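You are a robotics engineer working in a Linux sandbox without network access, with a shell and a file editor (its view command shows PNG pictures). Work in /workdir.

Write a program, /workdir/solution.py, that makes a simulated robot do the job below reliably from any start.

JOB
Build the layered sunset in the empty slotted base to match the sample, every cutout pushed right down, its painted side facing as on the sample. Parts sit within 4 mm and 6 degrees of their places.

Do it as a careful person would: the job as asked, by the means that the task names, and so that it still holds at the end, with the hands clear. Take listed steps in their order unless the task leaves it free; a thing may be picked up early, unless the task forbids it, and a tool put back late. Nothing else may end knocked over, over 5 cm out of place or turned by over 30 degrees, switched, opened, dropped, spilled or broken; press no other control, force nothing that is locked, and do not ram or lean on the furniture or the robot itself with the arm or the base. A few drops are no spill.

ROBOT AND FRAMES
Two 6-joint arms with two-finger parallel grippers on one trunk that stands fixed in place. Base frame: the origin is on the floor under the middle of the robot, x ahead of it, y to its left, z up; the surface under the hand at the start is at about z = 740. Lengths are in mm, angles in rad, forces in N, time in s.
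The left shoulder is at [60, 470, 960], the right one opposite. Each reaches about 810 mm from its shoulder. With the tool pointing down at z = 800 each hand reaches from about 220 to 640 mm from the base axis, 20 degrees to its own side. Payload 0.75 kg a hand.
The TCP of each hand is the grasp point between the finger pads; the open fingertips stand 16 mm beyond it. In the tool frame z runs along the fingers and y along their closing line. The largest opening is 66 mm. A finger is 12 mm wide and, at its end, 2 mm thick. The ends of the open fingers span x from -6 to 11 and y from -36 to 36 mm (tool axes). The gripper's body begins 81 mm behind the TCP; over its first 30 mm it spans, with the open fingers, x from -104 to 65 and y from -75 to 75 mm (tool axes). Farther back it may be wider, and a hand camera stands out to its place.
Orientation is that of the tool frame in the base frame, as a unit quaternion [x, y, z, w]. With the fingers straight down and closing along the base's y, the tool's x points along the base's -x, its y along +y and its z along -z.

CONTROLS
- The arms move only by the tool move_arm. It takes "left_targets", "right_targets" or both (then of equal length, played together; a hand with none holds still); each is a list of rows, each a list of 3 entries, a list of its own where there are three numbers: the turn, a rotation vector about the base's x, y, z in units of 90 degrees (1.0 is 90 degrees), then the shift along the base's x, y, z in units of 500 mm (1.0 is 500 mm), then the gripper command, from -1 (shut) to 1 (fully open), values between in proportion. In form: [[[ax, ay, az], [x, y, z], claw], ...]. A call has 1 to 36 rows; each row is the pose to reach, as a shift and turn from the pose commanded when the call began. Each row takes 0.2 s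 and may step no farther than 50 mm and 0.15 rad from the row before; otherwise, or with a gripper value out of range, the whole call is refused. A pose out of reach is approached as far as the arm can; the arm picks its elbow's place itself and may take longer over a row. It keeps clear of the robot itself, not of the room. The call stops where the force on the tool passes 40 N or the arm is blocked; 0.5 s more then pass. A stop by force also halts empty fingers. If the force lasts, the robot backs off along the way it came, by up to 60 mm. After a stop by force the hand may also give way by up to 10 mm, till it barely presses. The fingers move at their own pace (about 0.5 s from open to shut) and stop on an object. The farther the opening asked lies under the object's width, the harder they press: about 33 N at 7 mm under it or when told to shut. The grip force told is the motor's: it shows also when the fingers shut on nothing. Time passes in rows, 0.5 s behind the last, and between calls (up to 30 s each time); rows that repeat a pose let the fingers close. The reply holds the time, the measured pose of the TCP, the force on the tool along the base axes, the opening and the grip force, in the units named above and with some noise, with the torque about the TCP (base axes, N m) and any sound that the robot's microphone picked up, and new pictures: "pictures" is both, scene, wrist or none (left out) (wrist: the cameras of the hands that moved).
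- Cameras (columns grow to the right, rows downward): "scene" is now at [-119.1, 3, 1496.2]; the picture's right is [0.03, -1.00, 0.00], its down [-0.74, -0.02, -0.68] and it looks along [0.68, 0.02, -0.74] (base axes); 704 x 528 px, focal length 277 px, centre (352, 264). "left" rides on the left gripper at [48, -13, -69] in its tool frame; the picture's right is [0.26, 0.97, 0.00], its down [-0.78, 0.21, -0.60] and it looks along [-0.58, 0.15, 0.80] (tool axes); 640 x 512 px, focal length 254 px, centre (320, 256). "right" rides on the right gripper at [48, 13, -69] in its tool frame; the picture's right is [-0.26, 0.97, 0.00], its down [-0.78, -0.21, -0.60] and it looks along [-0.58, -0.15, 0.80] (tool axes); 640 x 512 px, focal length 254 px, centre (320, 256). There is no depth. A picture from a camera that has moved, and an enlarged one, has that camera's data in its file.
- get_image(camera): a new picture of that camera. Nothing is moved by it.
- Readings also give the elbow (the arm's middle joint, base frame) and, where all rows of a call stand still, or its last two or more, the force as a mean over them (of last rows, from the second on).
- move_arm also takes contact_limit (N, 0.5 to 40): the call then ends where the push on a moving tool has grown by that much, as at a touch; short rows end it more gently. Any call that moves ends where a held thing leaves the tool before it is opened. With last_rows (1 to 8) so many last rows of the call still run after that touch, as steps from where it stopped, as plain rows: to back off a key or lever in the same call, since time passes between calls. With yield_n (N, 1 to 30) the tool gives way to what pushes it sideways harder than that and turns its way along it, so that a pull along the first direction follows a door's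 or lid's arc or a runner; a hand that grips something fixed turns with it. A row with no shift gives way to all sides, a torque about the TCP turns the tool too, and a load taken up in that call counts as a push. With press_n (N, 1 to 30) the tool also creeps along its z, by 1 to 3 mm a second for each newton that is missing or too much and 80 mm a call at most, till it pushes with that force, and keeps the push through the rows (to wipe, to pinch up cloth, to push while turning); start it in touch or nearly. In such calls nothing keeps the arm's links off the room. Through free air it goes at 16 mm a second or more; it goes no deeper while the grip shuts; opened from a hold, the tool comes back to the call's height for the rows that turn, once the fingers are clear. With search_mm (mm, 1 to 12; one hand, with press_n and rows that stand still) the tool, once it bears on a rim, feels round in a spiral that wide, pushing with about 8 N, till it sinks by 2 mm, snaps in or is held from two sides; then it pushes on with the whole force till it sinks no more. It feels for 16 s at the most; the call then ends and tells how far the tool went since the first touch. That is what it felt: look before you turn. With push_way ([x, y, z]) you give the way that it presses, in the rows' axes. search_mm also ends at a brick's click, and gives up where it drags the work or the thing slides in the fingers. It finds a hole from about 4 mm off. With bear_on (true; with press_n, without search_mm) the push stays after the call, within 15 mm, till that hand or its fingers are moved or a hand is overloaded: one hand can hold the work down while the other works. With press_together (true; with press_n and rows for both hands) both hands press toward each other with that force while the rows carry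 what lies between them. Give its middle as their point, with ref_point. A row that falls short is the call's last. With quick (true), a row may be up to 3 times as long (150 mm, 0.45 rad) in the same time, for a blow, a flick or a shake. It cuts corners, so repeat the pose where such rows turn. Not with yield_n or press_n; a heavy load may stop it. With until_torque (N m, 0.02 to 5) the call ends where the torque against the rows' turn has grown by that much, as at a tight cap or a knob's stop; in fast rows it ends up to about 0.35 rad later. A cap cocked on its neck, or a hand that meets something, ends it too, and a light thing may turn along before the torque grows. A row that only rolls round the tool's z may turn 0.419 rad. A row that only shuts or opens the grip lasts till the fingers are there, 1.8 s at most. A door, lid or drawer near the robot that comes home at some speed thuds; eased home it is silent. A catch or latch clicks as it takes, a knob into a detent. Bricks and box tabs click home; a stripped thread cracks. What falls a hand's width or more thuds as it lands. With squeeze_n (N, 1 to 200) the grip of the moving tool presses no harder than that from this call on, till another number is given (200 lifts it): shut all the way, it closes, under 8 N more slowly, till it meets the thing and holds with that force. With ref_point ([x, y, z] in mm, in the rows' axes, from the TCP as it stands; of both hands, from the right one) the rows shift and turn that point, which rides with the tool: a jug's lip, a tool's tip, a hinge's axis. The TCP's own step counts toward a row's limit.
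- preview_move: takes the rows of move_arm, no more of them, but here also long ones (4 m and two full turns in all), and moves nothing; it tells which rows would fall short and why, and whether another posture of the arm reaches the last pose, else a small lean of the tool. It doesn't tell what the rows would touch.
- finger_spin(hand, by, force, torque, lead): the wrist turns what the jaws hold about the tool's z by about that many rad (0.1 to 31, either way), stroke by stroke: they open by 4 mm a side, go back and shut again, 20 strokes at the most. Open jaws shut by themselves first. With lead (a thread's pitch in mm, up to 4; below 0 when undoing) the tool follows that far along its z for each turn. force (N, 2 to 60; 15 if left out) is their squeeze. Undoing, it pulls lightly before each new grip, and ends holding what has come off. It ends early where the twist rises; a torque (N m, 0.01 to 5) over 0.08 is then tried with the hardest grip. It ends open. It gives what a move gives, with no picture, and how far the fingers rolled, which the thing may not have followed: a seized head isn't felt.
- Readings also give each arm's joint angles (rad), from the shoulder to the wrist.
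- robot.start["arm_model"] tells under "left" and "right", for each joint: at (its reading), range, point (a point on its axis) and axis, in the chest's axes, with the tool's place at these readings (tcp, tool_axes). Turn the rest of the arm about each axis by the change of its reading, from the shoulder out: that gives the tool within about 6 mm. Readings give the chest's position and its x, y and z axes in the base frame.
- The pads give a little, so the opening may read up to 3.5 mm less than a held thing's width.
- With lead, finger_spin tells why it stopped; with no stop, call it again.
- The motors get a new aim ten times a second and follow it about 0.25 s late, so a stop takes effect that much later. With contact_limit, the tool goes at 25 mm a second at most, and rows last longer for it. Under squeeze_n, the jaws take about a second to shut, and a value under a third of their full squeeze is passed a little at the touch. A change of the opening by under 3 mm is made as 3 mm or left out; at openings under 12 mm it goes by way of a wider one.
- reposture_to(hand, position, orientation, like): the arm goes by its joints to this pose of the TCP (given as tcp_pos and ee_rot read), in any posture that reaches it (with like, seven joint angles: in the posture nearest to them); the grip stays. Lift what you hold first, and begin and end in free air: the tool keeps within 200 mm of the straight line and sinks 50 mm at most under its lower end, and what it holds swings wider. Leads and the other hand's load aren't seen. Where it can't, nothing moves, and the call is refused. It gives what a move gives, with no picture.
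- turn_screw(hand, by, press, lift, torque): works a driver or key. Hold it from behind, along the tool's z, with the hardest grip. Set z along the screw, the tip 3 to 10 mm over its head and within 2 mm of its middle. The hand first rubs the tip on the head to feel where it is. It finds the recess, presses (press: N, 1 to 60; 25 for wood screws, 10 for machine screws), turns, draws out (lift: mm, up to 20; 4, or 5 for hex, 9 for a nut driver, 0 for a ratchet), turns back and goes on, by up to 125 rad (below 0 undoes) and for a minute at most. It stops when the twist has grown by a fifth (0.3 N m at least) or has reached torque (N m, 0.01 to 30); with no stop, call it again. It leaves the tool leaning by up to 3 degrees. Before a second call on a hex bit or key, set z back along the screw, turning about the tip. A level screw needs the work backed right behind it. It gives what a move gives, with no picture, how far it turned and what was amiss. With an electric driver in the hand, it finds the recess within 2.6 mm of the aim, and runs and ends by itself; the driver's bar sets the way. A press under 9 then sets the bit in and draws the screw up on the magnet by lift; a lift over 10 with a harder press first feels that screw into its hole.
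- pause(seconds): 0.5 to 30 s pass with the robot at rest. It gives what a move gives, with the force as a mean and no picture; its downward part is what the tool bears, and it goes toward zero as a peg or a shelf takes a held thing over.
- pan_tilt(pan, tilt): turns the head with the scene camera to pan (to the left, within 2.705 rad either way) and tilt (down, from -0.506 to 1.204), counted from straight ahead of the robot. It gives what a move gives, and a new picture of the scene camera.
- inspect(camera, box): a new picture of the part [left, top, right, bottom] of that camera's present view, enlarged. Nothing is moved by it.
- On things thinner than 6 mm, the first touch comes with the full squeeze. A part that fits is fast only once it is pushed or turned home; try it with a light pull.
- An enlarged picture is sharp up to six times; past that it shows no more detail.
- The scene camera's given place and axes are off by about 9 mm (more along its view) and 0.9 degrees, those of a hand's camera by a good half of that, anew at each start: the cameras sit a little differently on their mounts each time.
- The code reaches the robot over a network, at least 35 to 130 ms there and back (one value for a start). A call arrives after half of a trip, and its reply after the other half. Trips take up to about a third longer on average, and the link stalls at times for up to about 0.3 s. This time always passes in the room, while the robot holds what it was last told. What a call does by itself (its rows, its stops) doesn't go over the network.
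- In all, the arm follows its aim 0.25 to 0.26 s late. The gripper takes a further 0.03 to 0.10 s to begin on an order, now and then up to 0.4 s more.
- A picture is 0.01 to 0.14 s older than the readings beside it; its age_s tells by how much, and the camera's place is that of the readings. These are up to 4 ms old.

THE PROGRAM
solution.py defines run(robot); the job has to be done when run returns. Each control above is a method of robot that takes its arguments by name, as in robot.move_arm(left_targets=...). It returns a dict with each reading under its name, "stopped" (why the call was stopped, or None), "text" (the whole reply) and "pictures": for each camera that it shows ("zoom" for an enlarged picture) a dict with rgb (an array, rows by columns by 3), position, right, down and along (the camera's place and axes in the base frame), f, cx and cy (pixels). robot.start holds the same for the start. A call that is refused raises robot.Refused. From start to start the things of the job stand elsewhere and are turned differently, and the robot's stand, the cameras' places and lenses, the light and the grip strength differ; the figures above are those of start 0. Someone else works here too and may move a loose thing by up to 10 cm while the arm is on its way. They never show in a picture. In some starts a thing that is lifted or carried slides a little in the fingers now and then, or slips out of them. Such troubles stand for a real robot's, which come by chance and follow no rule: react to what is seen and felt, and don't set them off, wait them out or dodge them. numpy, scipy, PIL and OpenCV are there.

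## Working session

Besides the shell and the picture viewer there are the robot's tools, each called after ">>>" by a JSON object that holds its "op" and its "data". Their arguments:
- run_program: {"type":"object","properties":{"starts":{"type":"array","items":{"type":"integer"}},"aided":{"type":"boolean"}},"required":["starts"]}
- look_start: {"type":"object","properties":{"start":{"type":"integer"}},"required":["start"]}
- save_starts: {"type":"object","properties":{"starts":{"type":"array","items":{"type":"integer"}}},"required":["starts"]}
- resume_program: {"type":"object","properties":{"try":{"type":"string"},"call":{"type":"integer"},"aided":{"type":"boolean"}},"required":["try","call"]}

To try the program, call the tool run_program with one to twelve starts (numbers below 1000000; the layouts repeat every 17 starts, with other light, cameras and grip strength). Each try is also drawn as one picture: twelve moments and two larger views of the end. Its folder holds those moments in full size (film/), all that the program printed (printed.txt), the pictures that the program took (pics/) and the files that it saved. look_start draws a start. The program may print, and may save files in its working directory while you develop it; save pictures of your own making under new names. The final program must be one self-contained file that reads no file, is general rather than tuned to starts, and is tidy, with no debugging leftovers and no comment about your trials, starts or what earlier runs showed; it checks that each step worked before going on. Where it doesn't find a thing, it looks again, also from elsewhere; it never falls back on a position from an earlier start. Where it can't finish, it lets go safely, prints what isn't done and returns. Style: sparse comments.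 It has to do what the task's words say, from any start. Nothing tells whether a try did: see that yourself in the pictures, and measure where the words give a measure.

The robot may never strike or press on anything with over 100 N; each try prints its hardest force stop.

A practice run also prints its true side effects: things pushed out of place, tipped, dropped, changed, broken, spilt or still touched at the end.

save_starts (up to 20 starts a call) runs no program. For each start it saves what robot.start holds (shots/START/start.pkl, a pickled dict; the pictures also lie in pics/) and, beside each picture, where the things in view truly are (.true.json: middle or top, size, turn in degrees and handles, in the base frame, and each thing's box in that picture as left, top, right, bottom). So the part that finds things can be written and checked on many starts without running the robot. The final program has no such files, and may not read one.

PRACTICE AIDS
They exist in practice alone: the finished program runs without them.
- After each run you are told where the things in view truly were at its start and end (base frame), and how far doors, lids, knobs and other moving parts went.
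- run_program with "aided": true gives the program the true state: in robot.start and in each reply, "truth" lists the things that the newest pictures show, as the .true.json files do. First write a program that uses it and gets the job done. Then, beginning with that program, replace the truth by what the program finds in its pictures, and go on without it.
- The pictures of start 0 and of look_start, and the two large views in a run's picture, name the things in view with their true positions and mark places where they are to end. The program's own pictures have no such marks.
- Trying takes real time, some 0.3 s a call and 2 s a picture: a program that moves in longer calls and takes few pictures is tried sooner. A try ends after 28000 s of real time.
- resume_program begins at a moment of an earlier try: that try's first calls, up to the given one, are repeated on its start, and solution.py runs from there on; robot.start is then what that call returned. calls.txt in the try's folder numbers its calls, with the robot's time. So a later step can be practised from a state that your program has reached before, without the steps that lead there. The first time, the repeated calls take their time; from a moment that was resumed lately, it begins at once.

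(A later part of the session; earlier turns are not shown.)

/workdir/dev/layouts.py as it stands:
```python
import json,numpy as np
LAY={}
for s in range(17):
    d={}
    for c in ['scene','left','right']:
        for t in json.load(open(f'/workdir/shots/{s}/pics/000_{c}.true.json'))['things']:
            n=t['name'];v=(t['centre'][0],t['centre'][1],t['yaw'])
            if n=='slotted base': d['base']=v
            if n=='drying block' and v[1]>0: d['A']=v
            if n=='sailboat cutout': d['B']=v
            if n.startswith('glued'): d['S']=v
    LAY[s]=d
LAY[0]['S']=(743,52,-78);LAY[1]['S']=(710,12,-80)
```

```bash
cd /workdir/dev; cat src/h_survey.py src/i_plan.py
```

```text
# ---------------------------------------------------------------- finding things by colour

# Log brightness, red less green, and blue less green, against the white table.
TINTS = {"white": (0, 0, 0), "grey": (-0.48, -0.02, 0.04), "wood": (-0.68, 0.23, -0.16), "black": (-1.77, 0.03, 0),
         "blue": (-1.55, -0.4, 0.3), "green": (-1.65, -0.5, -0.58), "orange": (-1.2, 0.57, -1.05),
         "purple": (-1.6, 0.4, 0.62), "red": (-1.14, 1.0, 0.4), "yellow": (-0.91, 0.16, -1.15)}


def tint_maps(view, back):
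    """How much each pixel looks like each of the tints; back leads from the room to the camera."""
    table = grid(np.arange(300, 700, 10), span(450, 10), [TABLE_Z])
    pixels = sample(view.rgb, view.pixel(place(back, table))[None])[0]
    white = np.median(pixels[pixels.sum(1) >= np.percentile(pixels.sum(1), 60)], 0)
    r, g, b = np.moveaxis(np.log((cv2.GaussianBlur(view.rgb, (0, 0), 0.8) + 8) / (white + 8)), 2, 0)
    maps = []
    for light, red, blue in TINTS.values():
        off = ((r - g - red) ** 2 + (b - g - blue) ** 2) / (0.07 + 0.25 * np.hypot(red, blue)) ** 2
        off += ((r + g + b) / 3 - light) ** 2 / (0.2 if light > -0.5 else 0.35) ** 2
        maps.append(np.pad(cv2.GaussianBlur(np.exp(-off / 2), (0, 0), 1.2), 1))
    return np.array(maps, np.float32)


def likely_places(view, back, maps, stand, others):
    """The places (x, y, yaw) off the other stands at which the stand's colours match best."""
    board = stand.board
    probes = [(*place(M, c[:3]), c[3]) for shape, M in stand.model() for c in shape.colours
              if shape is board or shape is not BASE]
    for a, b, _ in board.sides(0, 0, board.high[0] + 14, board.high[1] + 14):
        probes += [(*p[:2], TABLE_Z - board.top, "white") for p in np.linspace(a, b, 5, endpoint=False)]
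    points, layer = np.array([p[:3] for p in probes]), np.array([list(TINTS).index(p[3]) for p in probes])
    places = grid(np.arange(220, 920, 14), span(640, 14), np.arange(-180, 180, 7.5) * DEG)
    if stand.found():
        places = places[(norm(places[:, :2] - stand.spot()[:2]) < 250) & (abs(wrap(places[:, 2] - stand.spot()[2])) < 1.2)]
    for other in others:
        places = places[apart(board, places, other) > -30]
    scores, best = view.rate(maps, layer, points, back @ flat(places, board.top)), []
    for _ in range(4):
        best.append(places[scores.argmax()])
        scores[(norm(places[:, :2] - best[-1][:2]) < 35) & (abs(wrap(places[:, 2] - best[-1][2])) < 20 * DEG)] = -1
    return best


def table_front(view, back, maps, items):
    """The least x at which the table is still seen in front of the robot."""
    xs, eye, seen = np.arange(160, 400, 4), inv(back)[:3, 3], []
    for x in xs:
        row = grid([x], span(200, 10), [TABLE_Z])
        row = row[uncovered(eye, row, items, 0)]
        seen.append(len(row) > 3 and np.median(sample(maps[0], view.pixel(place(back, row))[None] + 1)) > 0.25)
    return xs[np.argmax(seen)] if any(seen) else xs[-1]
# ---------------------------------------------------------------- choosing grasps and ways

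OPEN = 17.0  # the opening with which the fingers come and go
STRADDLE = 21.0  # that with which they go round the wall of the base
HIGH = 930.0  # above everything that stands in a block
FARTHEST = 598.0
HOPELESS = 50.0
LIFTS = np.array([shift(0, 0, z) for z in (0, 12, 24, 38)])


def strain(stretch):
    cost = ((stretch - stretch.clip(290, 490)) / 50) ** 2 + ((stretch - 570).clip(0) / 7) ** 2
    return np.where(stretch < FARTHEST, cost, HOPELESS)


def crowding(room):
    return np.where(room > 2.5, (9 / room.clip(1)) ** 2, HOPELESS)


def toward(arm, point, tilt, swing):
    """A tip pose at the point, with the hand and its camera leaning about towards the arm's shoulder."""
    x, y = point[:2] - arm.root[:2, 3]
    return flat((*point[:2], np.arctan2(y, x) + swing), point[2]) @ about(1, np.pi - tilt)


def squared(hold):
    """The hold once the pads lie flat on the piece's faces."""
    turn = np.cross(hold[:3, 1], Y * np.sign(hold[1, 1]))
    return pose(rot(turn) @ hold[:3, :3], hold[:3, 3] * [1, 0, 1])


class Grasps:
    """The ways in which one arm can take a piece to a slot. holds are tip poses on the piece."""

    def __init__(self, arm, piece, slot, plan):
        self.arm, self.piece, self.slot, self.plan = arm, piece, slot, plan
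        self.skin = np.r_[arm.body, finger_skin(OPEN)]
        options = list(itertools.product(piece.shape.grips, (0, np.pi), range(3, 40, 7), (0, -5, 5)))
        holds = np.array([shift(x, 0, z) @ about(0, lean * DEG) @ about(2, flip) @ about(1, np.pi - tilt * DEG)
                          for (x, z), flip, tilt, lean in options])
        costs = np.array([(x / 60) ** 2 + (tilt / 28) ** 2 + 3 * (lean != 0) for (x, z), _, tilt, lean in options])
        costs += strain(arm.stretch(piece.pose() @ LIFTS[-1] @ holds))
        costs += HOPELESS * (clearance(arm.body, holds, [(piece.shape, SAME)])[0] < 5)
        for tried in piece.tried:
            costs += 12 * np.exp(-(norm(place(holds, [-150 * UP]) - place(tried, -150 * UP))[:, 0] / 60) ** 2)
        good = (costs < HOPELESS) & in_range(arm.joints(piece.pose() @ holds))
        self.holds, self.costs = holds[good], costs[good]
        self.carried = np.array([squared(hold) for hold in self.holds]).reshape(-1, 4, 4)
        self.at_block = self.crowd(piece.pose(), self.holds, plan.fixed + moved(plan.base.pose(), plan.base.model()))
        in_base = [(s.shape, s.at) for s in plan.slots] + plan.base.model()[1:]
        rooms = np.min([clearance(self.skin, slot.at @ T @ self.carried, in_base) for T in LIFTS], 0)
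        rooms[plan.slots.index(slot)] = np.inf
        self.at_base = np.r_[crowding(rooms[:len(plan.slots)]), [crowding(rooms[len(plan.slots):].min(0, initial=25))]]

    def crowd(self, at, holds, fixed):
        """What each waiting piece costs each hold by being near, and in a last row what the fixed items cost."""
        waiting = self.plan.waiting
        tips = (at @ LIFTS[:, None] @ holds).reshape(-1, 4, 4)
        rooms = self.arm.room(self.arm.joints(tips), self.skin, [(p.shape, p.pose()) for p in waiting] + fixed)
        gaze = np.linspace(inv(self.arm.fingers)[:3, 3], 20 * UP, 12)
        rooms[-1] = np.minimum(rooms[-1], clearance(gaze, tips, [(PLATE, SAME)], 35.0)[0] - 10)
        rooms = rooms.reshape(len(rooms), len(LIFTS), len(holds)).min(1)
        rooms[waiting.index(self.piece)] = np.inf
        return crowding(np.r_[rooms[:len(waiting)], [rooms[len(waiting):].min(0)]])

    def reach(self, base):
        wrists = place(self.slot.at @ LIFTS[-1] @ self.carried, [(0, 0, -HAND - TIP[2, 3])])[:, 0]
        return self.costs + strain(norm(place(base, wrists) - self.arm.root[:3, 3]))

    def least_crowding(self):
        """The crowding that no order of the work avoids."""
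        pairs = [np.minimum(self.at_block[k], self.at_base[j]) for k, p in enumerate(self.plan.waiting)
                 for j, s in enumerate(self.plan.slots) if p.kind == s.kind]
        return np.max(pairs + [self.at_block[-1], self.at_base[-1]], 0)

    def weigh(self, base):
        """The likeliest holds, their costs, and the crowding by each waiting piece and each filled slot."""
        costs = self.reach(base)
        order = np.argsort(costs + self.least_crowding())[:14]
        order = order[costs[order] < HOPELESS]
        by_piece = np.maximum(self.at_block[:, order], self.crowd(base @ self.slot.at, self.carried[order], self.plan.fixed))
        return self.holds[order], costs[order], by_piece, self.at_base[:, order]


class Plan:
    """Which arm takes which of the waiting pieces to which of the empty slots, how, and in what order."""

    def __init__(self, arms, base, slots, waiting, fixed):
        self.base, self.slots, self.waiting, self.fixed = base, slots, waiting, fixed
        self.grasps = [Grasps(arm, p, s, self) for s in slots for p in waiting if p.kind == s.kind for arm in arms]

    def bounds(self, poses):
        """For each pose of the base, about the least that the work can cost."""
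        least = np.full((len(self.slots), len(poses)), HOPELESS)
        for g in self.grasps:
            k = self.slots.index(g.slot)
            least[k] = np.minimum(least[k], (g.reach(poses) + g.least_crowding()).min(1, initial=HOPELESS))
        return least.sum(0)

    def steps(self, base):
        """The cheapest order of the work with the base at that pose, as (cost, grasps, hold) for each slot."""
        weighed = [(g, *g.weigh(base)) for g in self.grasps]
        choices = [[k for k, p in enumerate(self.waiting) if p.kind == s.kind] for s in self.slots]
        return min((self.order(weighed, list(pairing)) for pairing in itertools.product(*choices)
                    if len(set(pairing)) == len(pairing)), key=total)

    def order(self, weighed, pairing):
        n = len(pairing)
        states = np.arange(2 ** n)
        done = states[:, None] >> np.arange(n) & 1
        tables, ways = [[np.full((2 ** n, 1), HOPELESS)] for _ in pairing], [[(None, None)] for _ in pairing]
        for g, holds, costs, by_piece, by_slot in weighed:
            k = self.slots.index(g.slot)
            if g.piece is self.waiting[pairing[k]]:
                crowd = np.where(done[..., None], by_slot[:-1], by_piece[pairing]).max(1)
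                tables[k].append(costs + np.maximum(crowd, np.maximum(by_piece[-1], by_slot[-1])))
                ways[k] += [(g, hold) for hold in holds]
        tables = [np.hstack(table) for table in tables]
        early = 0.02 * np.arange(n) * (n - done.sum(1))[:, None] / n
        cost = np.where(done, np.inf, np.array([table.min(1) for table in tables]).T + early)
        after, rest = states[:, None] | 1 << np.arange(n), np.zeros(2 ** n)
        for _ in range(n):
            rest[:-1] = (cost + rest[after]).min(1)[:-1]
        state, steps = 0, []
        for _ in range(n):
            k = (cost[state] + rest[after[state]]).argmin()
            steps.append((tables[k][state].min(), *ways[k][tables[k][state].argmin()]))
            state = after[state, k]
        return steps


def total(steps):
    return sum(cost for cost, _, _ in steps)


def apart(board, spots, other):
    """How far the board, at each of the spots, is from another stand's board."""
    gaps = []
    yaws = spots[..., 2], other.spot()[2]
    dx, dy = np.moveaxis(spots[..., :2] - other.spot()[:2], -1, 0)
    for angle in (yaws[0], yaws[0] + np.pi / 2, yaws[1], yaws[1] + np.pi / 2):
        gaps.append(abs(dx * np.cos(angle) + dy * np.sin(angle)) - sum(
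            b.high[0] * abs(np.cos(angle - yaw)) + b.high[1] * abs(np.sin(angle - yaw))
            for b, yaw in zip((board, other.board), yaws)))
    return np.max(gaps, 0)


def free_spots(stand, spots, others, front):
    """Where the stand is on the table and off the others, or at least no worse off than it is now."""
    def gaps(at):
        near = at[..., 0] - stand.board.high[0] * abs(np.cos(at[..., 2])) - stand.board.high[1] * abs(np.sin(at[..., 2]))
        return np.stack([near - front] + [apart(stand.board, at, other) - 10 for other in others], -1)

    return (gaps(spots) > gaps(stand.spot()).clip(None, 0) - 2).all(-1)


def slide_way(stand, spot, others, front):
    """The corners of a free way from where the stand is to the spot, or None."""
    here, t = stand.spot(), np.linspace(0, 1, 10)[:, None, None]
    corners = (here + spot) / 2 + grid(span(90, 15), span(90, 15), span(20, 10) * DEG)
    free = free_spots(stand, np.r_[here + (corners - here) * t, corners + (spot - corners) * t], others, front).all(0)
    if free.any():
        return [corners[free][norm((corners[free] - (here + spot) / 2) * [1, 1, 150]).argmin()], spot]


def best_way(plan, others, front):
    """The way to the best spot for the base, and what the work will cost there."""
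    base = plan.base
    spots = base.spot() + grid(span(300, 14), span(210, 14), span(30, 10) * DEG)
    spots = spots[free_spots(base, spots, others, front) & (spots[:, 0] < 500)]
    effort = norm((spots - base.spot()) * [0.01, 0.01, 8])
    bounds = plan.bounds(flat(spots, BASE.top)) + effort
    best, least, tried = None, np.inf, 0
    while tried < 5 and bounds.min(initial=np.inf) < least:
        k = bounds.argmin()
        way = slide_way(base, spots[k], others, front)
        bounds[norm((spots - spots[k]) * [1, 1, 150]) < (30 if way else 15)] = np.inf
        if way:
            cost, tried = total(plan.steps(flat(spots[k], BASE.top))) + effort[k], tried + 1
            if cost < least:
                best, least = way, cost
    return best, least


def handle(arms, base, spots, items):
    """The arm and hold on the wall between a long slot and the edge with which the base is best drawn through the spots."""
    poses, best = flat(spots, BASE.top), (HOPELESS, None, None)
    options = list(itertools.product([s[:2] for s in BASE.slots if abs(s[1]) > 50 and s[2] > 10], (0, np.pi), range(5, 40, 6)))
    holds = np.array([flat((x, y + np.sign(y) * (STRADDLE / 2 + 1), flip)) @ shift(0.07 * tilt, 0, 0)
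                      @ about(1, np.pi - tilt * DEG) for (x, y), flip, tilt in options])
    steps = np.diff(spots, axis=0)[:, None] * [1, 1, 80]
    rub, (x, y, _) = steps / norm(steps)[..., None].clip(1e-6), np.moveaxis(poses[1:, :3, :3] @ holds[:, :3, 3].T, 1, 0)
    lever = abs(80 * rub[..., 2] - x * rub[..., 1] + y * rub[..., 0])  # with which the friction twists the grip
    for arm in arms:
        skin = arm.skin(STRADDLE)
        rooms = [arm.room(arm.joints(T @ lift @ holds), skin, items + moved(T, base.model()[1:])).min(0)
                 for T in poses for lift in LIFTS[::3]]
        costs = np.array([(tilt / 25) ** 2 for _, _, tilt in options]) + (lever.mean(0) / 40) ** 2
        costs += crowding(np.min(rooms, 0) - 2) + strain(arm.stretch(poses[:, None] @ holds)).max(0)
        best = min(best, (costs.min(), arm, holds[costs.argmin()]), key=lambda option: option[0])
    return best[1:]


def exits(arm, T, skin, items):
    """Ways from a tip pose, straight up and then back: (cost, joint angles on the way up, those at the end)."""
    column = np.array([shift(0, 0, z) @ T for z in range(0, 260, 10)])
    q = arm.joints(column)
    room = arm.room(q, skin, items).min(0)
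    usable = np.cumprod(in_range(q) & (room >= min(room[0], 4) - 3)) > 0
    usable[0] = True
    lowest = place(T, skin)[:, 2].min()
    top = min(usable.sum() - 1, max(0, int((HIGH - lowest) / 10) + 1))
    inward = (arm.root[:3, 3] - T[:3, 3]) * [1, 1, 0]
    ways = []
    for k in sorted({top, top * 3 // 4, top // 2, top // 4}):
        for up, back in ((0, 0), (25, 35), (60, 70), (110, 130), (0, 70)):
            end = shift(*(inward / norm(inward) * back + UP * up)) @ column[k]
            if back and not in_range(arm.joints(end)):
                continue
            cost = max(0, HIGH - lowest - 10 * k - up) + 0.15 * (up + back) + 0.3 * max(0, arm.stretch(end) - 570)
            ways.append((cost, q[:k + 1], arm.joints(end)))
    return sorted(ways, key=lambda way: way[0])


def wriggle(arm, T, skin, items):
    """A way like those of exits that also turns the hand, sought step by step."""
    rng, ways, costs = np.random.default_rng(0), arm.joints(T)[None, None], np.zeros(1)
    for _ in range(30):
        ways, costs = np.repeat(ways, 64 // len(ways), 0), np.repeat(costs, 64 // len(ways))
        tips = shift(0, 0, 4) @ arm.tip(ways[:, -1]) @ twist(rng.normal(size=(64, 6)) * ([4] * 3 + [0.02] * 3))
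        q, low = arm.joints(tips), (HIGH - place(tips, skin)[..., 2].min(1)).clip(0)
        costs = costs + crowding(arm.room(q, skin, items).min(0))
        best = np.argsort(costs + 0.25 * low + 0.2 * (arm.stretch(tips) - 550).clip(0))[:8]
        ways, costs = np.concatenate([ways, q[:, None]], 1)[best], costs[best]
        if low[best[0]] == 0:
            break
    return [(0, ways[0], ways[0, -1])]


def route(arm, goal, opening, items):
    """Joint angles up from where the arm is, over to above the goal, and down to it."""
    skin, known = arm.skin(opening), {}

    def room(a, b):
        key = a.tobytes() + b.tobytes()
        if key not in known:
            known[key] = arm.room(np.r_[[a], arm.sweep(a, b, 14)], skin, items).min()
        return known[key]

    best, most, ups, downs = None, 3.0, [], []
    for find in (exits, wriggle):
        if most < 8:
            ups, downs = find(arm, arm.tip(), skin, items) + ups, find(arm, goal, skin, items) + downs
        pairs = sorted(itertools.product(ups, downs), key=lambda pair: pair[0][0] + pair[1][0])
        for (_, rise, high), (_, fall, above) in pairs[:150]:
            if most < 16 and (least := min(room(rise[-1], high), room(fall[-1], above))) > most:
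                if (least := min(least, room(high, above))) > most:
                    best, most = (rise, high, above, fall), least
    if best is None:
        raise Trouble(f"the {arm.name} arm has no clear way")
    rise, high, above, fall = best
    return ([*rise[1:4], *rise[5::2], rise[-1], *arm.sweep(rise[-1], high, 25), *arm.sweep(high, above, 40)],
            [*arm.sweep(above, fall[-1], 25), *fall[::2][::-1]])
```

```bash
cd /workdir/dev; cat src/j_job.py
```

```text
# ---------------------------------------------------------------- the job

GOOD = 0.55  # the share of a model's edges that a true match shows at least
NUDGE = [0.5, 0.5, 0.005]  # how far a touch may shift a stand
GAZES = [(0, 0.85), (0.35, 0.95), (-0.35, 0.95), (0, 0.6)]  # pan and tilt of the head
SLIDING = np.array([5, 0.3, 6, 0.015, 0.1, 0.01])  # how far a piece may have slid in the fingers
ASIDE = [(0, 0)] * 3 + [(1.3, 0), (-1.3, 0), (0, 1), (0, -1), (2.5, 0), (-2.5, 0), (0, 2), (0, -2), (0, 0)]


class Job:
    def __init__(self, robot):
        self.robot, self.belief = robot, Belief()
        self.belief.set("scene", 0, [8, 8, 14, 0.014, 0.014, 0.014])
        self.arms = [Arm(robot, name, self.belief) for name in ("left", "right")]
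        self.base = Stand("base", BASE, self.belief)
        self.blocks = [Stand(f"block {k + 1}", board, self.belief) for k, board in enumerate(BLOCKS)]
        self.sample = Stand("sample", PLINTH, self.belief, moved(shift(0, 0, 24), [(BASE, SAME)] + stand(DESIGN)))
        self.stands = [self.base, *self.blocks, self.sample]
        self.pieces = [Piece(kind, block, shift(x, y, 0)) for block, rack in zip(self.blocks, RACKS) for kind, x, y in rack]
        self.slots = [Slot(kind, shift(x, y, 0)) for kind, x, y in DESIGN]
        self.scene, self.front, self.slides = None, 0.0, 0

    def items(self, without=()):
        return [(PLATE, SAME)] + [item for s in self.stands if s not in without for item in s.items(without)]

    def other(self, arm):
        return self.arms[arm is self.arms[0]]

    def empty_slots(self):
        return [s for s in self.slots if not any(p.slot is s for p in self.base.pieces)]

    def plan(self):
        waiting = [p for p in self.pieces if p.stand in self.blocks]
        return Plan(self.arms, self.base, self.empty_slots(), waiting, self.items([self.base, *waiting]))

    # ---- looking

    def survey(self):
        """Finds every stand with the scene camera, turning the head till it has."""
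        for arm in self.arms:
            self.park(arm)
        seen = []
        for pan, tilt in GAZES:
            view = self.scene = View(self.robot.pan_tilt(pan=pan, tilt=tilt)["pictures"]["scene"])
            maps = tint_maps(view, self.back())
            for s in self.stands:
                if s not in seen and self.find(view, maps, s, seen):
                    seen.append(s)
            self.front = self.front or table_front(view, self.back(), maps, self.items())
            if len(seen) == len(self.stands):
                return
        if unseen := [s.name for s in self.stands if s not in seen and not (s is self.sample and s.found())]:
            raise Trouble("not to be seen: " + ", ".join(unseen))

    def back(self, arm=None):
        """From the room to the arm's camera, or without an arm to the scene camera."""
        return inv(arm.camera() if arm else self.scene.camera @ twist(self.belief["scene"]))

    def zoom(self, arm, points):
        """An enlarged view of the points from the arm's camera, or without an arm from the scene camera."""
        whole = arm.whole if arm else self.scene
        uv = whole.pixel(place(self.back(arm), points))
        box = np.r_[uv.min(0) - 6, uv.max(0) + 6].clip(0, np.tile(whole.size, 2)).astype(int)
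        if (box[2:] - box[:2]).min() < 20:
            return None
        view = View(self.robot.inspect(camera=arm.name if arm else "scene", box=box.tolist())["pictures"]["zoom"])
        if arm:
            arm.stay()
            mask_fingers(view, arm.fingers, arm.opening)
        return view

    def find(self, view, maps, s, others):
        def where():
            return self.back() @ s.pose()

        def attempt(spot):
            self.belief.set(s.name, spot, [12, 12, 0.07])
            return self.belief.match(view, where, s.model(), moved(inv(s.pose()), self.items([s]))), spot

        known, before = s.found(), self.belief.state()
        fit, spot = max(map(attempt, likely_places(view, self.back(), maps, s, others)), key=lambda a: a[0].score)
        log("  scene", s.name, round(fit.share, 2))
        if fit.share < 0.4:
            self.belief.restore(before)
            return False
        self.belief.set(s.name, spot, [12, 12, 0.07])
        self.belief.absorb(where, fit)
        if not known and s is not self.sample:  # which way round it stands shows better from close up
            close, scores = self.zoom(None, place(s.pose(), s.board.skin(300))), []
            for _ in range(2):
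                scores.append(self.belief.match(close, where, s.model()).score)
                s.turn_round()
            log("  flip", np.round(scores, 2).tolist())
            if scores[1] > scores[0]:
                s.turn_round()
        return True

    def sight(self, arm, s, without=()):
        """Corrects what is known by the arm's newest picture of a stand; False if too little of it is in view."""
        def where():
            return inv(arm.camera()) @ s.pose()

        others = self.items([s]) + self.other(arm).items() + ([(arm.held.shape, arm.tip() @ arm.held.at)] if arm.held else [])
        others = moved(inv(s.pose()), others)
        if len(arm.view.edges(s.model(without), where(), others)[0]) < 60:
            return False
        fit = self.belief.match(arm.view, where, s.model(without), others)
        if fit.share < GOOD:
            raise Trouble(f"the {s.name} is not where it was")
        self.belief.absorb(where, fit)
        return True

    def sight_piece(self, arm, piece, at, sigmas):
        """The fit of a piece expected at that pose in the tip frame, given there as well."""
        grip = shift(*inv(at)[:3, 3])
        others = moved(inv(arm.tip() @ at @ grip), self.items([piece]))
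        moves = np.random.default_rng(0).normal(size=(3000, 6)) * sigmas
        fit = arm.view.search([(piece.shape, inv(grip))], arm.fingers @ at @ grip, certainty(*sigmas), moves, others, 2, 2)
        fit.T = inv(arm.fingers) @ fit.T @ inv(grip)
        return fit

    def sight_held(self, arm, s, doubt=False):
        """Finds how the held piece lies in the fingers: as it was taken, unless it shows that it has slid."""
        piece, firm = arm.held, np.array([0.3, 0.25, 0.2, 0.012, 0.004, 0.008])
        if arm.opening < 3:
            raise Trouble(f"the {piece.kind} is no longer in the fingers")
        fit = self.sight_piece(arm, piece, piece.taken, firm)
        slid = self.sight_piece(arm, piece, piece.at, SLIDING)
        log("    scores %.2f %.2f" % (fit.score, slid.score), u6(inv(fit.T) @ slid.T))
        piece.at, better = fit.T if fit.share > 0.45 else piece.at, slid.score > fit.score + 0.06 and slid.share > 0.5
        if better or doubt or fit.share < 0.6:
            found = self.side_look(arm, s)
            if found is None and better:
                piece.taken = piece.at = slid.T
            elif found is not None and norm(place(found, piece.shape.feet) - place(piece.at, piece.shape.feet)).max() > 1.5:
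                piece.taken = piece.at = self.sight_piece(arm, piece, found, firm).T

    def side_look(self, arm, s):
        """The held piece's pose in the fingers, as a camera that faces it sees it against the stand; or None."""
        piece, at = arm.held, arm.tip() @ arm.held.at
        grip = shift(*inv(piece.at)[:3, 3])

        def facing(eye):
            way = place(inv(at), inv(self.back(eye))[:3, 3])
            return abs(way[1]) / norm(way)

        for eye in sorted((eye for eye in (None, self.other(arm)) if facing(eye) > 0.3), key=facing, reverse=True):
            view = self.zoom(eye, np.r_[place(s.pose(), s.board.skin(300)), place(at, piece.shape.skin(20))])
            if view is None:
                continue
            others = moved(inv(s.pose()), self.items([s]) + arm.items() + [(piece.shape, at)])
            board = self.belief.match(view, lambda: self.back(eye) @ s.pose(), s.model(), others)
            expected = board.T @ inv(s.pose()) @ at @ grip
            moves = np.random.default_rng(0).normal(size=(20000, 6)) * SLIDING * 1.5
            fit = view.search([(piece.shape, inv(grip))], expected, certainty(*SLIDING), moves,
                              moved(inv(at @ grip), self.items() + arm.items()), 3, 3)
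            log("    SIDE", eye and eye.name, "%.2f board %.2f piece %.2f n%d" % (facing(eye), board.share, fit.share, fit.count), u6(inv(expected) @ fit.T))
            if board.share > 0.4 and fit.share > 0.6 and fit.count > 25:
                return piece.at @ grip @ inv(expected) @ fit.T @ inv(grip)

    def calibrate(self, arm):
        """Shows the arm's camera its own fingers, and the stands from a few postures."""
        block = min(self.blocks, key=lambda s: norm(s.pose()[:3, 3] - arm.root[:3, 3]))
        shots, replies = [], []
        for s, swing, opening in ((self.base, 0.7, 66), (self.base, -0.7, 45), (block, -0.7, 30), (block, 0.7, OPEN)):
            point = np.r_[s.pose()[:2, 3], HIGH + 25]
            inward = (arm.root[:3, 3] - point) * [1, 1, 0]
            for back in range(60, 400, 20):
                goal = toward(arm, point + inward / norm(inward) * back, 0.25, 0) @ about(2, swing)
                if arm.stretch(goal) < 550 and arm.room(arm.joints(goal[None]), arm.skin(66), self.items()).min() > 24:
                    break
            self.travel(arm, goal, opening, look=True)
            shots.append((View(arm.reply["pictures"][arm.name]), arm.opening))
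            replies.append((s, arm.reply))
        fit = locate_fingers(shots, inv(arm.mount) @ TIP)
        if fit.share < 0.35:
            raise Trouble(f"the {arm.name} camera does not make out its fingers")
        arm.fingers = fit.T
        for s, reply in replies:
            arm.read(reply)
            self.belief.set((arm.name, "slop"), 0, SLOP)
            self.sight(arm, s)
        arm.calibrated = True

    # ---- moving

    def travel(self, arm, goal, opening=None, check=None, look=False):
        over, down = route(arm, goal, max(opening or 0, arm.opening), self.items() + self.other(arm).items())
        if check or opening is not None:
            arm.follow(over, look=bool(check))
            over = []
        if check:
            self.sight(arm, check)
        arm.follow(over + down, opening, look=look)

    def park(self, arm):
        goal = flat((250, 470 * arm.side, -1.2 * arm.side), 1090) @ about(1, np.pi)
        for _ in range(4):
            try:
                return self.travel(arm, goal) if norm(arm.tip()[:3, 3] - goal[:3, 3]) > 50 else None
            except Trouble:
                arm.back_off()
        raise Trouble(f"the {arm.name} arm cannot be drawn back")

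    def slide(self, way):
        """Draws the base over the table, held by the wall between a slot and its edge."""
        base, spots = self.base, [self.base.spot()]
        for corner in way:
            spots += list(np.linspace(spots[-1], corner, 2 + int(norm((corner - spots[-1]) * [1, 1, 150]) / 40))[1:])
        while (found := handle(self.arms, base, np.array(spots), self.items([base])))[0] is None:
            spots.pop()
            if len(spots) < 2:
                raise Trouble("the hands find no hold on the base")
        arm, hold = found
        log("  HANDLE", arm.name, hold[:3, 3], hold[:3, 2].round(2).tolist(), len(spots))

        def aim(height, aside=0):
            return base.pose() @ shift(0, aside, height) @ hold

        def off():
            return (inv(base.pose()) @ arm.tip() - hold)[:3, 3]

        self.park(self.other(arm))
        self.travel(arm, aim(20), STRADDLE, check=base, look=True)
        for aside in (0, 0, 1.5, -1.5, 3, -3):
            self.sight(arm, base)
            for _ in range(4):
                arm.follow(arm.joints(np.array([aim(height, aside) for height in (16, 16, 6)])))
                if abs(off()[1] - aside) < 1 and abs(off()[0]) < 2:
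                    break
            arm.go(aim(-7, aside), 3, look=True, force=-2 * UP)
            self.belief.loosen(base.name, NUDGE)
            self.sight(arm, base)
            log("    HOOK", off(), arm.reply[arm.name + "_force"])
            if off()[2] < -2.5:
                break
            arm.go(aim(18), 6, look=True, force=0)
        else:
            raise Trouble("the finger finds no slot in the base")
        try:
            arm.follow([arm.q] * 3, 0, force=0)
            log("    GRIP", arm.opening)
            for spot in spots[1:]:
                self.draw(arm, hold, spot)
            if norm((base.spot() - spots[-1]) * [1, 1, 150]) > 12:
                self.draw(arm, hold, spots[-1])
        finally:
            arm.follow([arm.q] * 2, max(arm.opening + 4, 18), force=0)
            arm.go(shift(0, 0, 25) @ arm.tip(), 8, force=0)
            self.belief.loosen(base.name, [3, 3, 0.03])

    def draw(self, arm, hold, spot):
        base = self.base
        hold = pose(hold[:3, :3], (*place(inv(base.pose()), arm.tip()[:3, 3])[:2], -8))
        tips = flat(np.linspace(base.spot(), spot, 7)[1:], BASE.top) @ hold
        way = tips[-1, :3, 3] - tips[0, :3, 3]
        self.belief.loosen(base.name, [5, 5, 0.04])
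        arm.follow(arm.joints(tips), look=True, force=7 * way / (norm(way) + 1))
        T = arm.tip() @ inv(hold)
        self.belief.set(base.name, (*T[:2, 3], spot[2] + wrap(yaw_of(T) - spot[2])), [8, 8, 0.08])
        self.sight(arm, base)
        log("  #%d draw lag" % _N[0], (base.spot() - spot) / [1, 1, DEG], u6(inv(base.pose()) @ T), (inv(base.pose()) @ arm.tip())[:3, 3], arm.opening, arm.reply[arm.name + "_force"], arm.reply[arm.name + "_ft_torque"])
        if not 9 < arm.opening < 20:
            raise Trouble("the base has slipped from the fingers")

    def fetch(self, arm, piece, hold):
        block = piece.stand
        for height in np.linspace(1, 0.3, 6) * (piece.shape.high[2] - hold[2, 3] + 6):
            if in_range(arm.joints(piece.pose() @ shift(0, 0, height) @ hold)):
                break

        def miss(above):
            return place(inv(piece.pose()), arm.tip()[:3, 3]) - hold[:3, 3] - above * UP

        self.travel(arm, piece.pose() @ shift(0, 0, height) @ hold, OPEN, check=block, look=True)
        for _ in range(5):
            self.sight(arm, block)
            if abs(miss(height)[1]) < 2:
                arm.go(piece.pose() @ hold, 6, look=True, force=0)
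                self.sight(arm, block)
                if abs(miss(0)[2]) < 7:
                    break
            arm.go(piece.pose() @ shift(0, 0, height) @ hold, 10, look=True)
        else:
            raise Trouble(f"the fingers do not get round the {piece.kind}")
        for _ in range(3):
            if abs(miss(0)[1]) < 1.2 and norm(miss(0)) < 3:
                break
            arm.go(piece.pose() @ hold, 10)
        arm.stay(0, rows=3)
        if not 3 < arm.opening < 8:
            width = arm.opening
            arm.stay(OPEN, rows=2)
            raise Trouble(f"the fingers shut on {width} mm, not on the {piece.kind}")
        piece.put(None, inv(squared(inv(piece.pose()) @ arm.tip())))
        arm.held, piece.taken = piece, piece.at
        arm.go(shift(0, 0, 22) @ arm.tip(), 4)
        self.belief.loosen(block.name, NUDGE)

    def insert(self, arm, s, at):
        """Sets the held piece into its place on a stand, and lets go of it."""
        piece, feet = arm.held, arm.held.shape.feet

        def aim(height, aside=(0, 0)):
            return s.pose() @ at @ shift(*aside, TAB_DEPTH + height) @ inv(piece.at)

        def tabs():
            """Where the tabs' ends are, from the mouths of their slots."""
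            return place(inv(s.pose() @ at) @ arm.tip() @ piece.at, feet) - feet * X

        def press(path, force=0):
            arm.follow(path, look=True, force=force)
            self.belief.loosen(s.name, NUDGE)
            self.sight(arm, s)
            self.sight_held(arm, s)
            return tabs()[:, 2].max()

        self.travel(arm, aim(18), check=s, look=True)
        for attempt, aside in enumerate(ASIDE):
            self.sight(arm, s)
            self.sight_held(arm, s, doubt=attempt > 0 or SIDE_ALWAYS)
            for _ in range(6):  # where the arm comes to rest is partly chance, so it tries till that is over the slot
                arm.follow(arm.joints(np.array([aim(height, aside) for height in (14, 14, 3.5)])))
                log("    HOVER", tabs().round(1).tolist())
                if abs((tabs()[:, :2] - aside) * [0.7, 1]).max() < 0.8:
                    break
            high = press(arm.line(aim(-7, aside), 2.5))
            if high < -3.5:
                break
            low = tabs()[:, 2].min()
            felt = low - 0.3 if 1 < low < 6 else high if high < -1 else 0  # standing on the board tells its height
            piece.at, piece.taken = piece.at @ shift(0, 0, -felt), piece.taken @ shift(0, 0, -felt)
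            arm.go(aim(16), 6, look=True, force=0)
        else:
            raise Trouble(f"the {piece.kind} does not go into its slot")
        for force in (5, 10, 16):
            if press(arm.line(aim(-TAB_DEPTH), 2.5), -force * UP) < 1.5 - TAB_DEPTH:
                break
        arm.follow([arm.q], force=0)
        arm.stay(OPEN, rows=2)
        arm.held, hold = None, inv(piece.at)
        piece.put(s, at)
        arm.go(shift(0, 0, 25) @ arm.tip(), 8, look=True)
        self.belief.loosen(s.name, NUDGE)
        self.push_home(arm, piece, hold)

    def push_home(self, arm, piece, hold):
        """Looks whether the piece just let go sits right down, and if not pushes it once more."""
        for force in (16, 25, 0):
            self.sight(arm, piece.stand)
            at = inv(arm.tip()) @ piece.pose()
            fit = self.sight_piece(arm, piece, at, np.array([1, 1, 3, 0.03, 0.03, 0.02]))
            proud = place(inv(at) @ fit.T, piece.shape.feet)[:, 2].max() + TAB_DEPTH
            log("    PROUD %.1f" % proud)
            piece.seated = fit.share > 0.45 and proud < (3.5 if force == 16 else 5)
            if piece.seated or not force:
                return
            arm.go(piece.pose() @ hold, 6, force=0)
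            arm.stay(0, rows=3)
            arm.follow([arm.q] * 2, force=-force * UP)
            arm.follow([arm.q], force=0)
            arm.stay(OPEN, rows=2)
            arm.go(shift(0, 0, 25) @ arm.tip(), 8, look=True)

    # ---- the whole

    def step(self):
        for arm in self.arms:
            if not arm.calibrated:
                self.park(self.other(arm))
                self.calibrate(arm)
        for arm in self.arms:
            if arm.held:
                return self.deliver(arm)
        plan = self.plan()
        steps = plan.steps(self.base.pose())
        if self.slides < 8 and max(cost for cost, _, _ in steps) > (5 if self.slides == 0 else 12):
            way, cost = best_way(plan, self.stands[1:], max(190, self.front - 25))
            if cost < total(steps) - 8:
                self.slides += 1
                return self.slide(way)
        cost, grasps, hold = steps[0]
        if cost >= HOPELESS:
            raise Trouble("a cutout or its slot is out of reach")
        self.park(self.other(grasps.arm))
        piece = grasps.piece
        piece.slot, piece.tries = grasps.slot, 0
        piece.tried.append(hold)
        self.fetch(grasps.arm, piece, hold)

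    def deliver(self, arm):
        """Takes the held piece to its slot; if that has failed twice, back to its block for another hold."""
        piece = arm.held
        piece.tries += 1
        self.insert(arm, *(piece.home if piece.tries % 4 in (3, 0) else (self.base, piece.slot.at)))

    def build(self):
        for _ in range(14):
            try:
                self.survey()
                while self.empty_slots():
                    self.step()
                break
            except (Trouble, self.robot.Refused) as trouble:
                print("Looking again:", trouble)
                if any(arm.held and arm.opening < 3 for arm in self.arms):
                    self.survey()
                    break
        for arm in self.arms:
            self.park(arm)


def run(robot):
    try:
        Job(robot).build()
    except Trouble as trouble:
        print("Not done:", trouble)
```

```bash
cd /workdir/dev; cat m31.py; cat summ.py; cat lib.py; cat ed.py; python3 m31.py 033; python3 m31.py 031; ls ../runs | tail -20
```

```text
import re,glob,sys,numpy as np,json
np.set_printoptions(suppress=True,precision=1,linewidth=200)
R={};S={};first=[]
for d in sorted(sum((glob.glob('/workdir/runs/%s_*'%a) for a in sys.argv[1:]),[])):
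    kind=None;sc=None;n=0
    for l in open(d+'/log.txt'):
        if l.startswith(' INSERT'): kind=l.split()[1];state=0;n=0;hov=False
        elif 'HOVER' in l: hov=True
        elif 'scores' in l: sc=np.array(re.findall(r'-?\d+\.\d*',l),float)
        elif ' TAB [[' in l:
            t=np.array(json.loads(l[l.index('[['):l.index(']]')+2]))
            if hov: n+=1;hov=False
            if state==0 and t[:,2].max()<-3.5:
                state=1;first.append(n);took=sc[1]>sc[0]+.06
                tight=t[:,0].mean()-(sc[2] if took else 0);R.setdefault(kind,[]).append((tight,tight+sc[2],t[:,1].mean(),sc[1]-sc[0],n))
            elif state==1 and t[:,2].max()<-11.5:
                state=2;took=sc[1]>sc[0]+.06;tight=t[:,2].mean()+14-(sc[4] if took else 0);S.setdefault(kind,[]).append((tight,tight+sc[4]))
for k,v in R.items():
    v=np.array(v);s=np.array(S[k]);print('%-10s n%2d x rms tight %.1f loose %.1f mid %.1f | mean t %.1f l %.1f | y %.1f | z tight %.1f±%.1f loose %.1f±%.1f | tries %.1f'%(k,len(v),*np.sqrt((np.c_[v[:,:2],v[:,:2].mean(1)]**2).mean(0)),*v[:,:2].mean(0),np.sqrt((v[:,2]**2).mean()),s[:,0].mean(),s[:,0].std(),s[:,1].mean(),s[:,1].std(),v[:,4].mean()))
print(np.bincount(first))
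import sys,re,glob
for d in sorted(sum((glob.glob('/workdir/runs/%s_*'%a) for a in sys.argv[1:]),[])):
    try: L=open(d+'/log.txt').read().split('\n')
    except: continue
    out=[];cur=None;mins={}
    for l in L:
        if l.startswith('FETCH'): arm=re.search(' (left|right) ',l).group(1)[0].upper()
        if l.startswith(' INSERT'): cur=[l.split()[1][:4]+arm,0,0];out.append(cur)
        elif 'HOVER' in l: cur[1]+=1
        elif ' TAB [' in l: cur[2]+=1
        elif l.startswith('TROUBLE'): out.append(['<'+l[8:60]+'>'])
        elif l.startswith('SLIDE'): out.append(['SLIDE'])
        elif 'SOUND' in l: out.append([l.strip()[:80]])
        m=re.search(r'sight (\w+)[ 12]* (\d\.\d+)',l) or re.search(r'(FINGERS) (\d\.\d+)',l) or re.search(r'(scene) \D+\d? (\d\.\d+)',l)
        if m: mins[m.group(1)]=min(mins.get(m.group(1),9),float(m.group(2)))
    print(d.split('/')[-1],' '.join(c[0] if len(c)==1 else '%s%d/%d'%tuple(c) for c in out),mins)
import glob,json,pickle,sys,time,os
for f in sorted(glob.glob('/workdir/dev/src/*.py')): exec(compile(open(f).read(),f,'exec'))
np.set_printoptions(suppress=True,linewidth=200,precision=2)
def load(f):
    j=json.load(open(f.replace('.png','.json')));j['rgb']=cv2.imread(f)[:,:,::-1].copy();return j
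def save(name,rgb): cv2.imwrite('/workdir/pics/'+name,np.ascontiguousarray(np.clip(rgb,0,255).astype(np.uint8)[:,:,::-1]))
def overlay(v,model,T,others=(),k=1,img=None,col=(0,255,0)):
    im=cv2.resize(v.rgb,None,fx=k,fy=k,interpolation=cv2.INTER_CUBIC) if img is None else img
    P,n,d=v.edges(model,T,others,4)
    if len(P)==0: return im
    uv=v.pixel(place(T,P));off,found,st=v.find_edges(uv,n,d,1.5)
    for (a,b),ok in zip(uv,found&(abs(off)<.8)):
        cv2.circle(im,(int((a+.5)*k),int((b+.5)*k)),0 if k<2 else 1,col if ok else (255,0,255),-1)
    return im
def tile(ims,cols):
    H=max(i.shape[0] for i in ims);W=max(i.shape[1] for i in ims)
    ims=[np.pad(i,((0,H-i.shape[0]),(0,W-i.shape[1]),(0,0))) for i in ims]
    while len(ims)%cols: ims.append(ims[0]*0)
    return np.vstack([np.hstack(ims[i:i+cols]) for i in range(0,len(ims),cols)])
def u6(T):
    v=untwist(T);v[3:]/=DEG;return v
from layouts import LAY
LAY[10]['S']=(740,36,-77);LAY[2]['S']=(740,110,-85);LAY[5]['S']=(792,68,-99);LAY[6]['S']=(852,206,-92);LAY[9]['S']=(713,-26,-95);LAY[14]['S']=(814,20,-75);LAY[16]['S']=(700,-44,-73)
class FakeRobot:
    def __init__(s,k): s.start=pickle.load(open(f'/workdir/shots/{k}/start.pkl','rb'))
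def fake(k):
    j=Job(FakeRobot(k))
    for st,n in zip(j.stands,('base','A','B','S')): j.belief.set(st.name,np.array(LAY[k][n])*[1,1,DEG],[1,1,.01])
    j.front=280 if k==6 else 260 if k==14 else 216
    return j
def sub(f,a,b):
    f='/workdir/dev/'+(f if f.endswith('.py') else 'src/'+{'a':'a_geom','b':'b_things','c':'c_vision','d':'d_fingers','e':'e_joints','f':'f_belief','g':'g_arm','h':'h_survey','i':'i_plan','j':'j_job'}[f]+'.py')
    s=open(f).read();assert s.count(a)==1,(f,a,s.count(a));open(f,'w').write(s.replace(a,b))
def between(f,a,b,new):
    f='/workdir/dev/'+(f if f.endswith('.py') else 'src/'+{'a':'a_geom','b':'b_things','c':'c_vision','d':'d_fingers','e':'e_joints','f':'f_belief','g':'g_arm','h':'h_survey','i':'i_plan','j':'j_job'}[f]+'.py')
    s=open(f).read();assert s.count(a)==1,(f,a,s.count(a));i=s.index(a);j=s.index(b,i+1) if b else len(s);open(f,'w').write(s[:i]+new+s[j:])
wave       n 4 x rms tight 0.2 loose 0.3 mid 0.2 | mean t -0.1 l -0.1 | y 0.3 | z tight -0.3±0.3 loose 0.1±0.3 | tries 1.0
short      n 4 x rms tight 0.3 loose 0.3 mid 0.2 | mean t 0.2 l -0.0 | y 0.3 | z tight 0.5±0.6 loose 0.8±0.7 | tries 1.5
lighthouse n 4 x rms tight 0.6 loose 0.6 mid 0.5 | mean t 0.4 l 0.3 | y 0.1 | z tight 0.3±0.3 loose 0.6±0.2 | tries 1.0
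hill       n 4 x rms tight 0.7 loose 0.8 mid 0.7 | mean t -0.3 l -0.5 | y 0.3 | z tight -1.1±0.7 loose -0.1±0.1 | tries 2.0
mountain   n 4 x rms tight 0.5 loose 0.7 mid 0.4 | mean t -0.1 l 0.4 | y 0.3 | z tight -0.6±0.7 loose 0.2±0.2 | tries 1.2
sun        n 4 x rms tight 1.0 loose 0.6 mid 0.8 | mean t 0.6 l 0.6 | y 0.3 | z tight -0.5±1.3 loose 0.2±0.9 | tries 1.2
cloud      n 8 x rms tight 0.5 loose 0.5 mid 0.5 | mean t 0.0 l 0.0 | y 0.2 | z tight -0.1±0.3 loose 0.7±0.3 | tries 1.1
sailboat   n 4 x rms tight 0.3 loose 0.3 mid 0.2 | mean t 0.2 l 0.1 | y 0.2 | z tight -0.2±0.3 loose 1.2±0.4 | tries 1.0
sky        n 4 x rms tight 3.0 loose 0.4 mid 1.6 | mean t 1.8 l -0.1 | y 0.4 | z tight -0.7±0.9 loose 0.3±0.6 | tries 1.0
tall       n 4 x rms tight 0.6 loose 0.3 mid 0.4 | mean t -0.3 l -0.2 | y 0.3 | z tight -0.3±0.5 loose 0.7±0.7 | tries 1.2
[ 0 37  6  0  0  1]
wave       n12 x rms tight 1.0 loose 0.4 mid 0.6 | mean t 0.3 l 0.0 | y 0.4 | z tight 0.1±0.7 loose 0.5±0.6 | tries 1.2
short      n12 x rms tight 0.4 loose 0.4 mid 0.3 | mean t 0.0 l 0.1 | y 0.3 | z tight -0.0±0.4 loose 0.4±0.5 | tries 1.1
lighthouse n12 x rms tight 0.5 loose 1.1 mid 0.7 | mean t -0.2 l -0.6 | y 0.3 | z tight 0.4±0.7 loose 0.8±0.8 | tries 1.0
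hill       n12 x rms tight 0.7 loose 0.6 mid 0.7 | mean t 0.1 l -0.0 | y 0.3 | z tight 0.3±0.8 loose 0.9±0.6 | tries 1.1
mountain   n12 x rms tight 0.5 loose 0.7 mid 0.6 | mean t 0.3 l 0.3 | y 0.3 | z tight 0.8±0.6 loose 1.0±0.6 | tries 1.8
sailboat   n12 x rms tight 0.4 loose 0.6 mid 0.5 | mean t 0.1 l 0.2 | y 0.2 | z tight 0.4±0.7 loose 1.0±0.6 | tries 1.1
sun        n12 x rms tight 0.3 loose 0.4 mid 0.3 | mean t 0.1 l 0.2 | y 0.2 | z tight 0.1±0.2 loose 0.7±0.3 | tries 1.0
cloud      n24 x rms tight 0.4 loose 0.5 mid 0.4 | mean t -0.0 l 0.1 | y 0.2 | z tight 0.4±0.7 loose 1.0±0.7 | tries 1.1
sky        n10 x rms tight 0.6 loose 0.8 mid 0.5 | mean t -0.1 l -0.4 | y 0.4 | z tight -0.1±1.1 loose 0.4±0.8 | tries 1.3
tall       n10 x rms tight 0.5 loose 0.4 mid 0.3 | mean t -0.1 l -0.1 | y 0.2 | z tight 0.1±0.5 loose 0.7±0.5 | tries 1.2
[  0 113  12   2   0   0   0   0   1]
030_start8
031_start100
031_start101
031_start102
031_start103
031_start104
031_start105
031_start106
031_start107
031_start108
031_start109
031_start110
031_start111
032_start100
032_start104
032_start110
033_start100
033_start104
033_start106
033_start108
```

```bash
cd /workdir/runs; for d in 033*; do echo == $d; ls $d | head -8; grep -h -E "SURPRISE|TEXT|TROUBLE|SOUND" $d/log.txt $d/*/log.txt 2>/dev/null | cut -c1-200 | head -20; done
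```

```text
== 033_start100
calls.txt
film
film.png
log.txt
moves.pkl
o004z.jpg
o005z.jpg
o006z.jpg
   TEXT #35 clock: 92.4|left_tcp_pos: [226.0, 36.6, 769.7]|left_ee_rot: [0.668, 0.742, -0.02, 0.044]|left_force: [3.4, -1.4, -0.3]|left_ft_torque: [0.01, -0.42, 0.26]|left_gripper_width: 13.6|left_gri
    SURPRISE 79.56911980327459
== 033_start104
calls.txt
film
film.png
log.txt
moves.pkl
o004z.jpg
o005z.jpg
o006z.jpg
== 033_start106
calls.txt
film
film.png
log.txt
moves.pkl
o004z.jpg
o005z.jpg
o006z.jpg
    SURPRISE 26.13761733308819
== 033_start108
calls.txt
film
film.png
log.txt
moves.pkl
o004z.jpg
o005z.jpg
o006z.jpg
```

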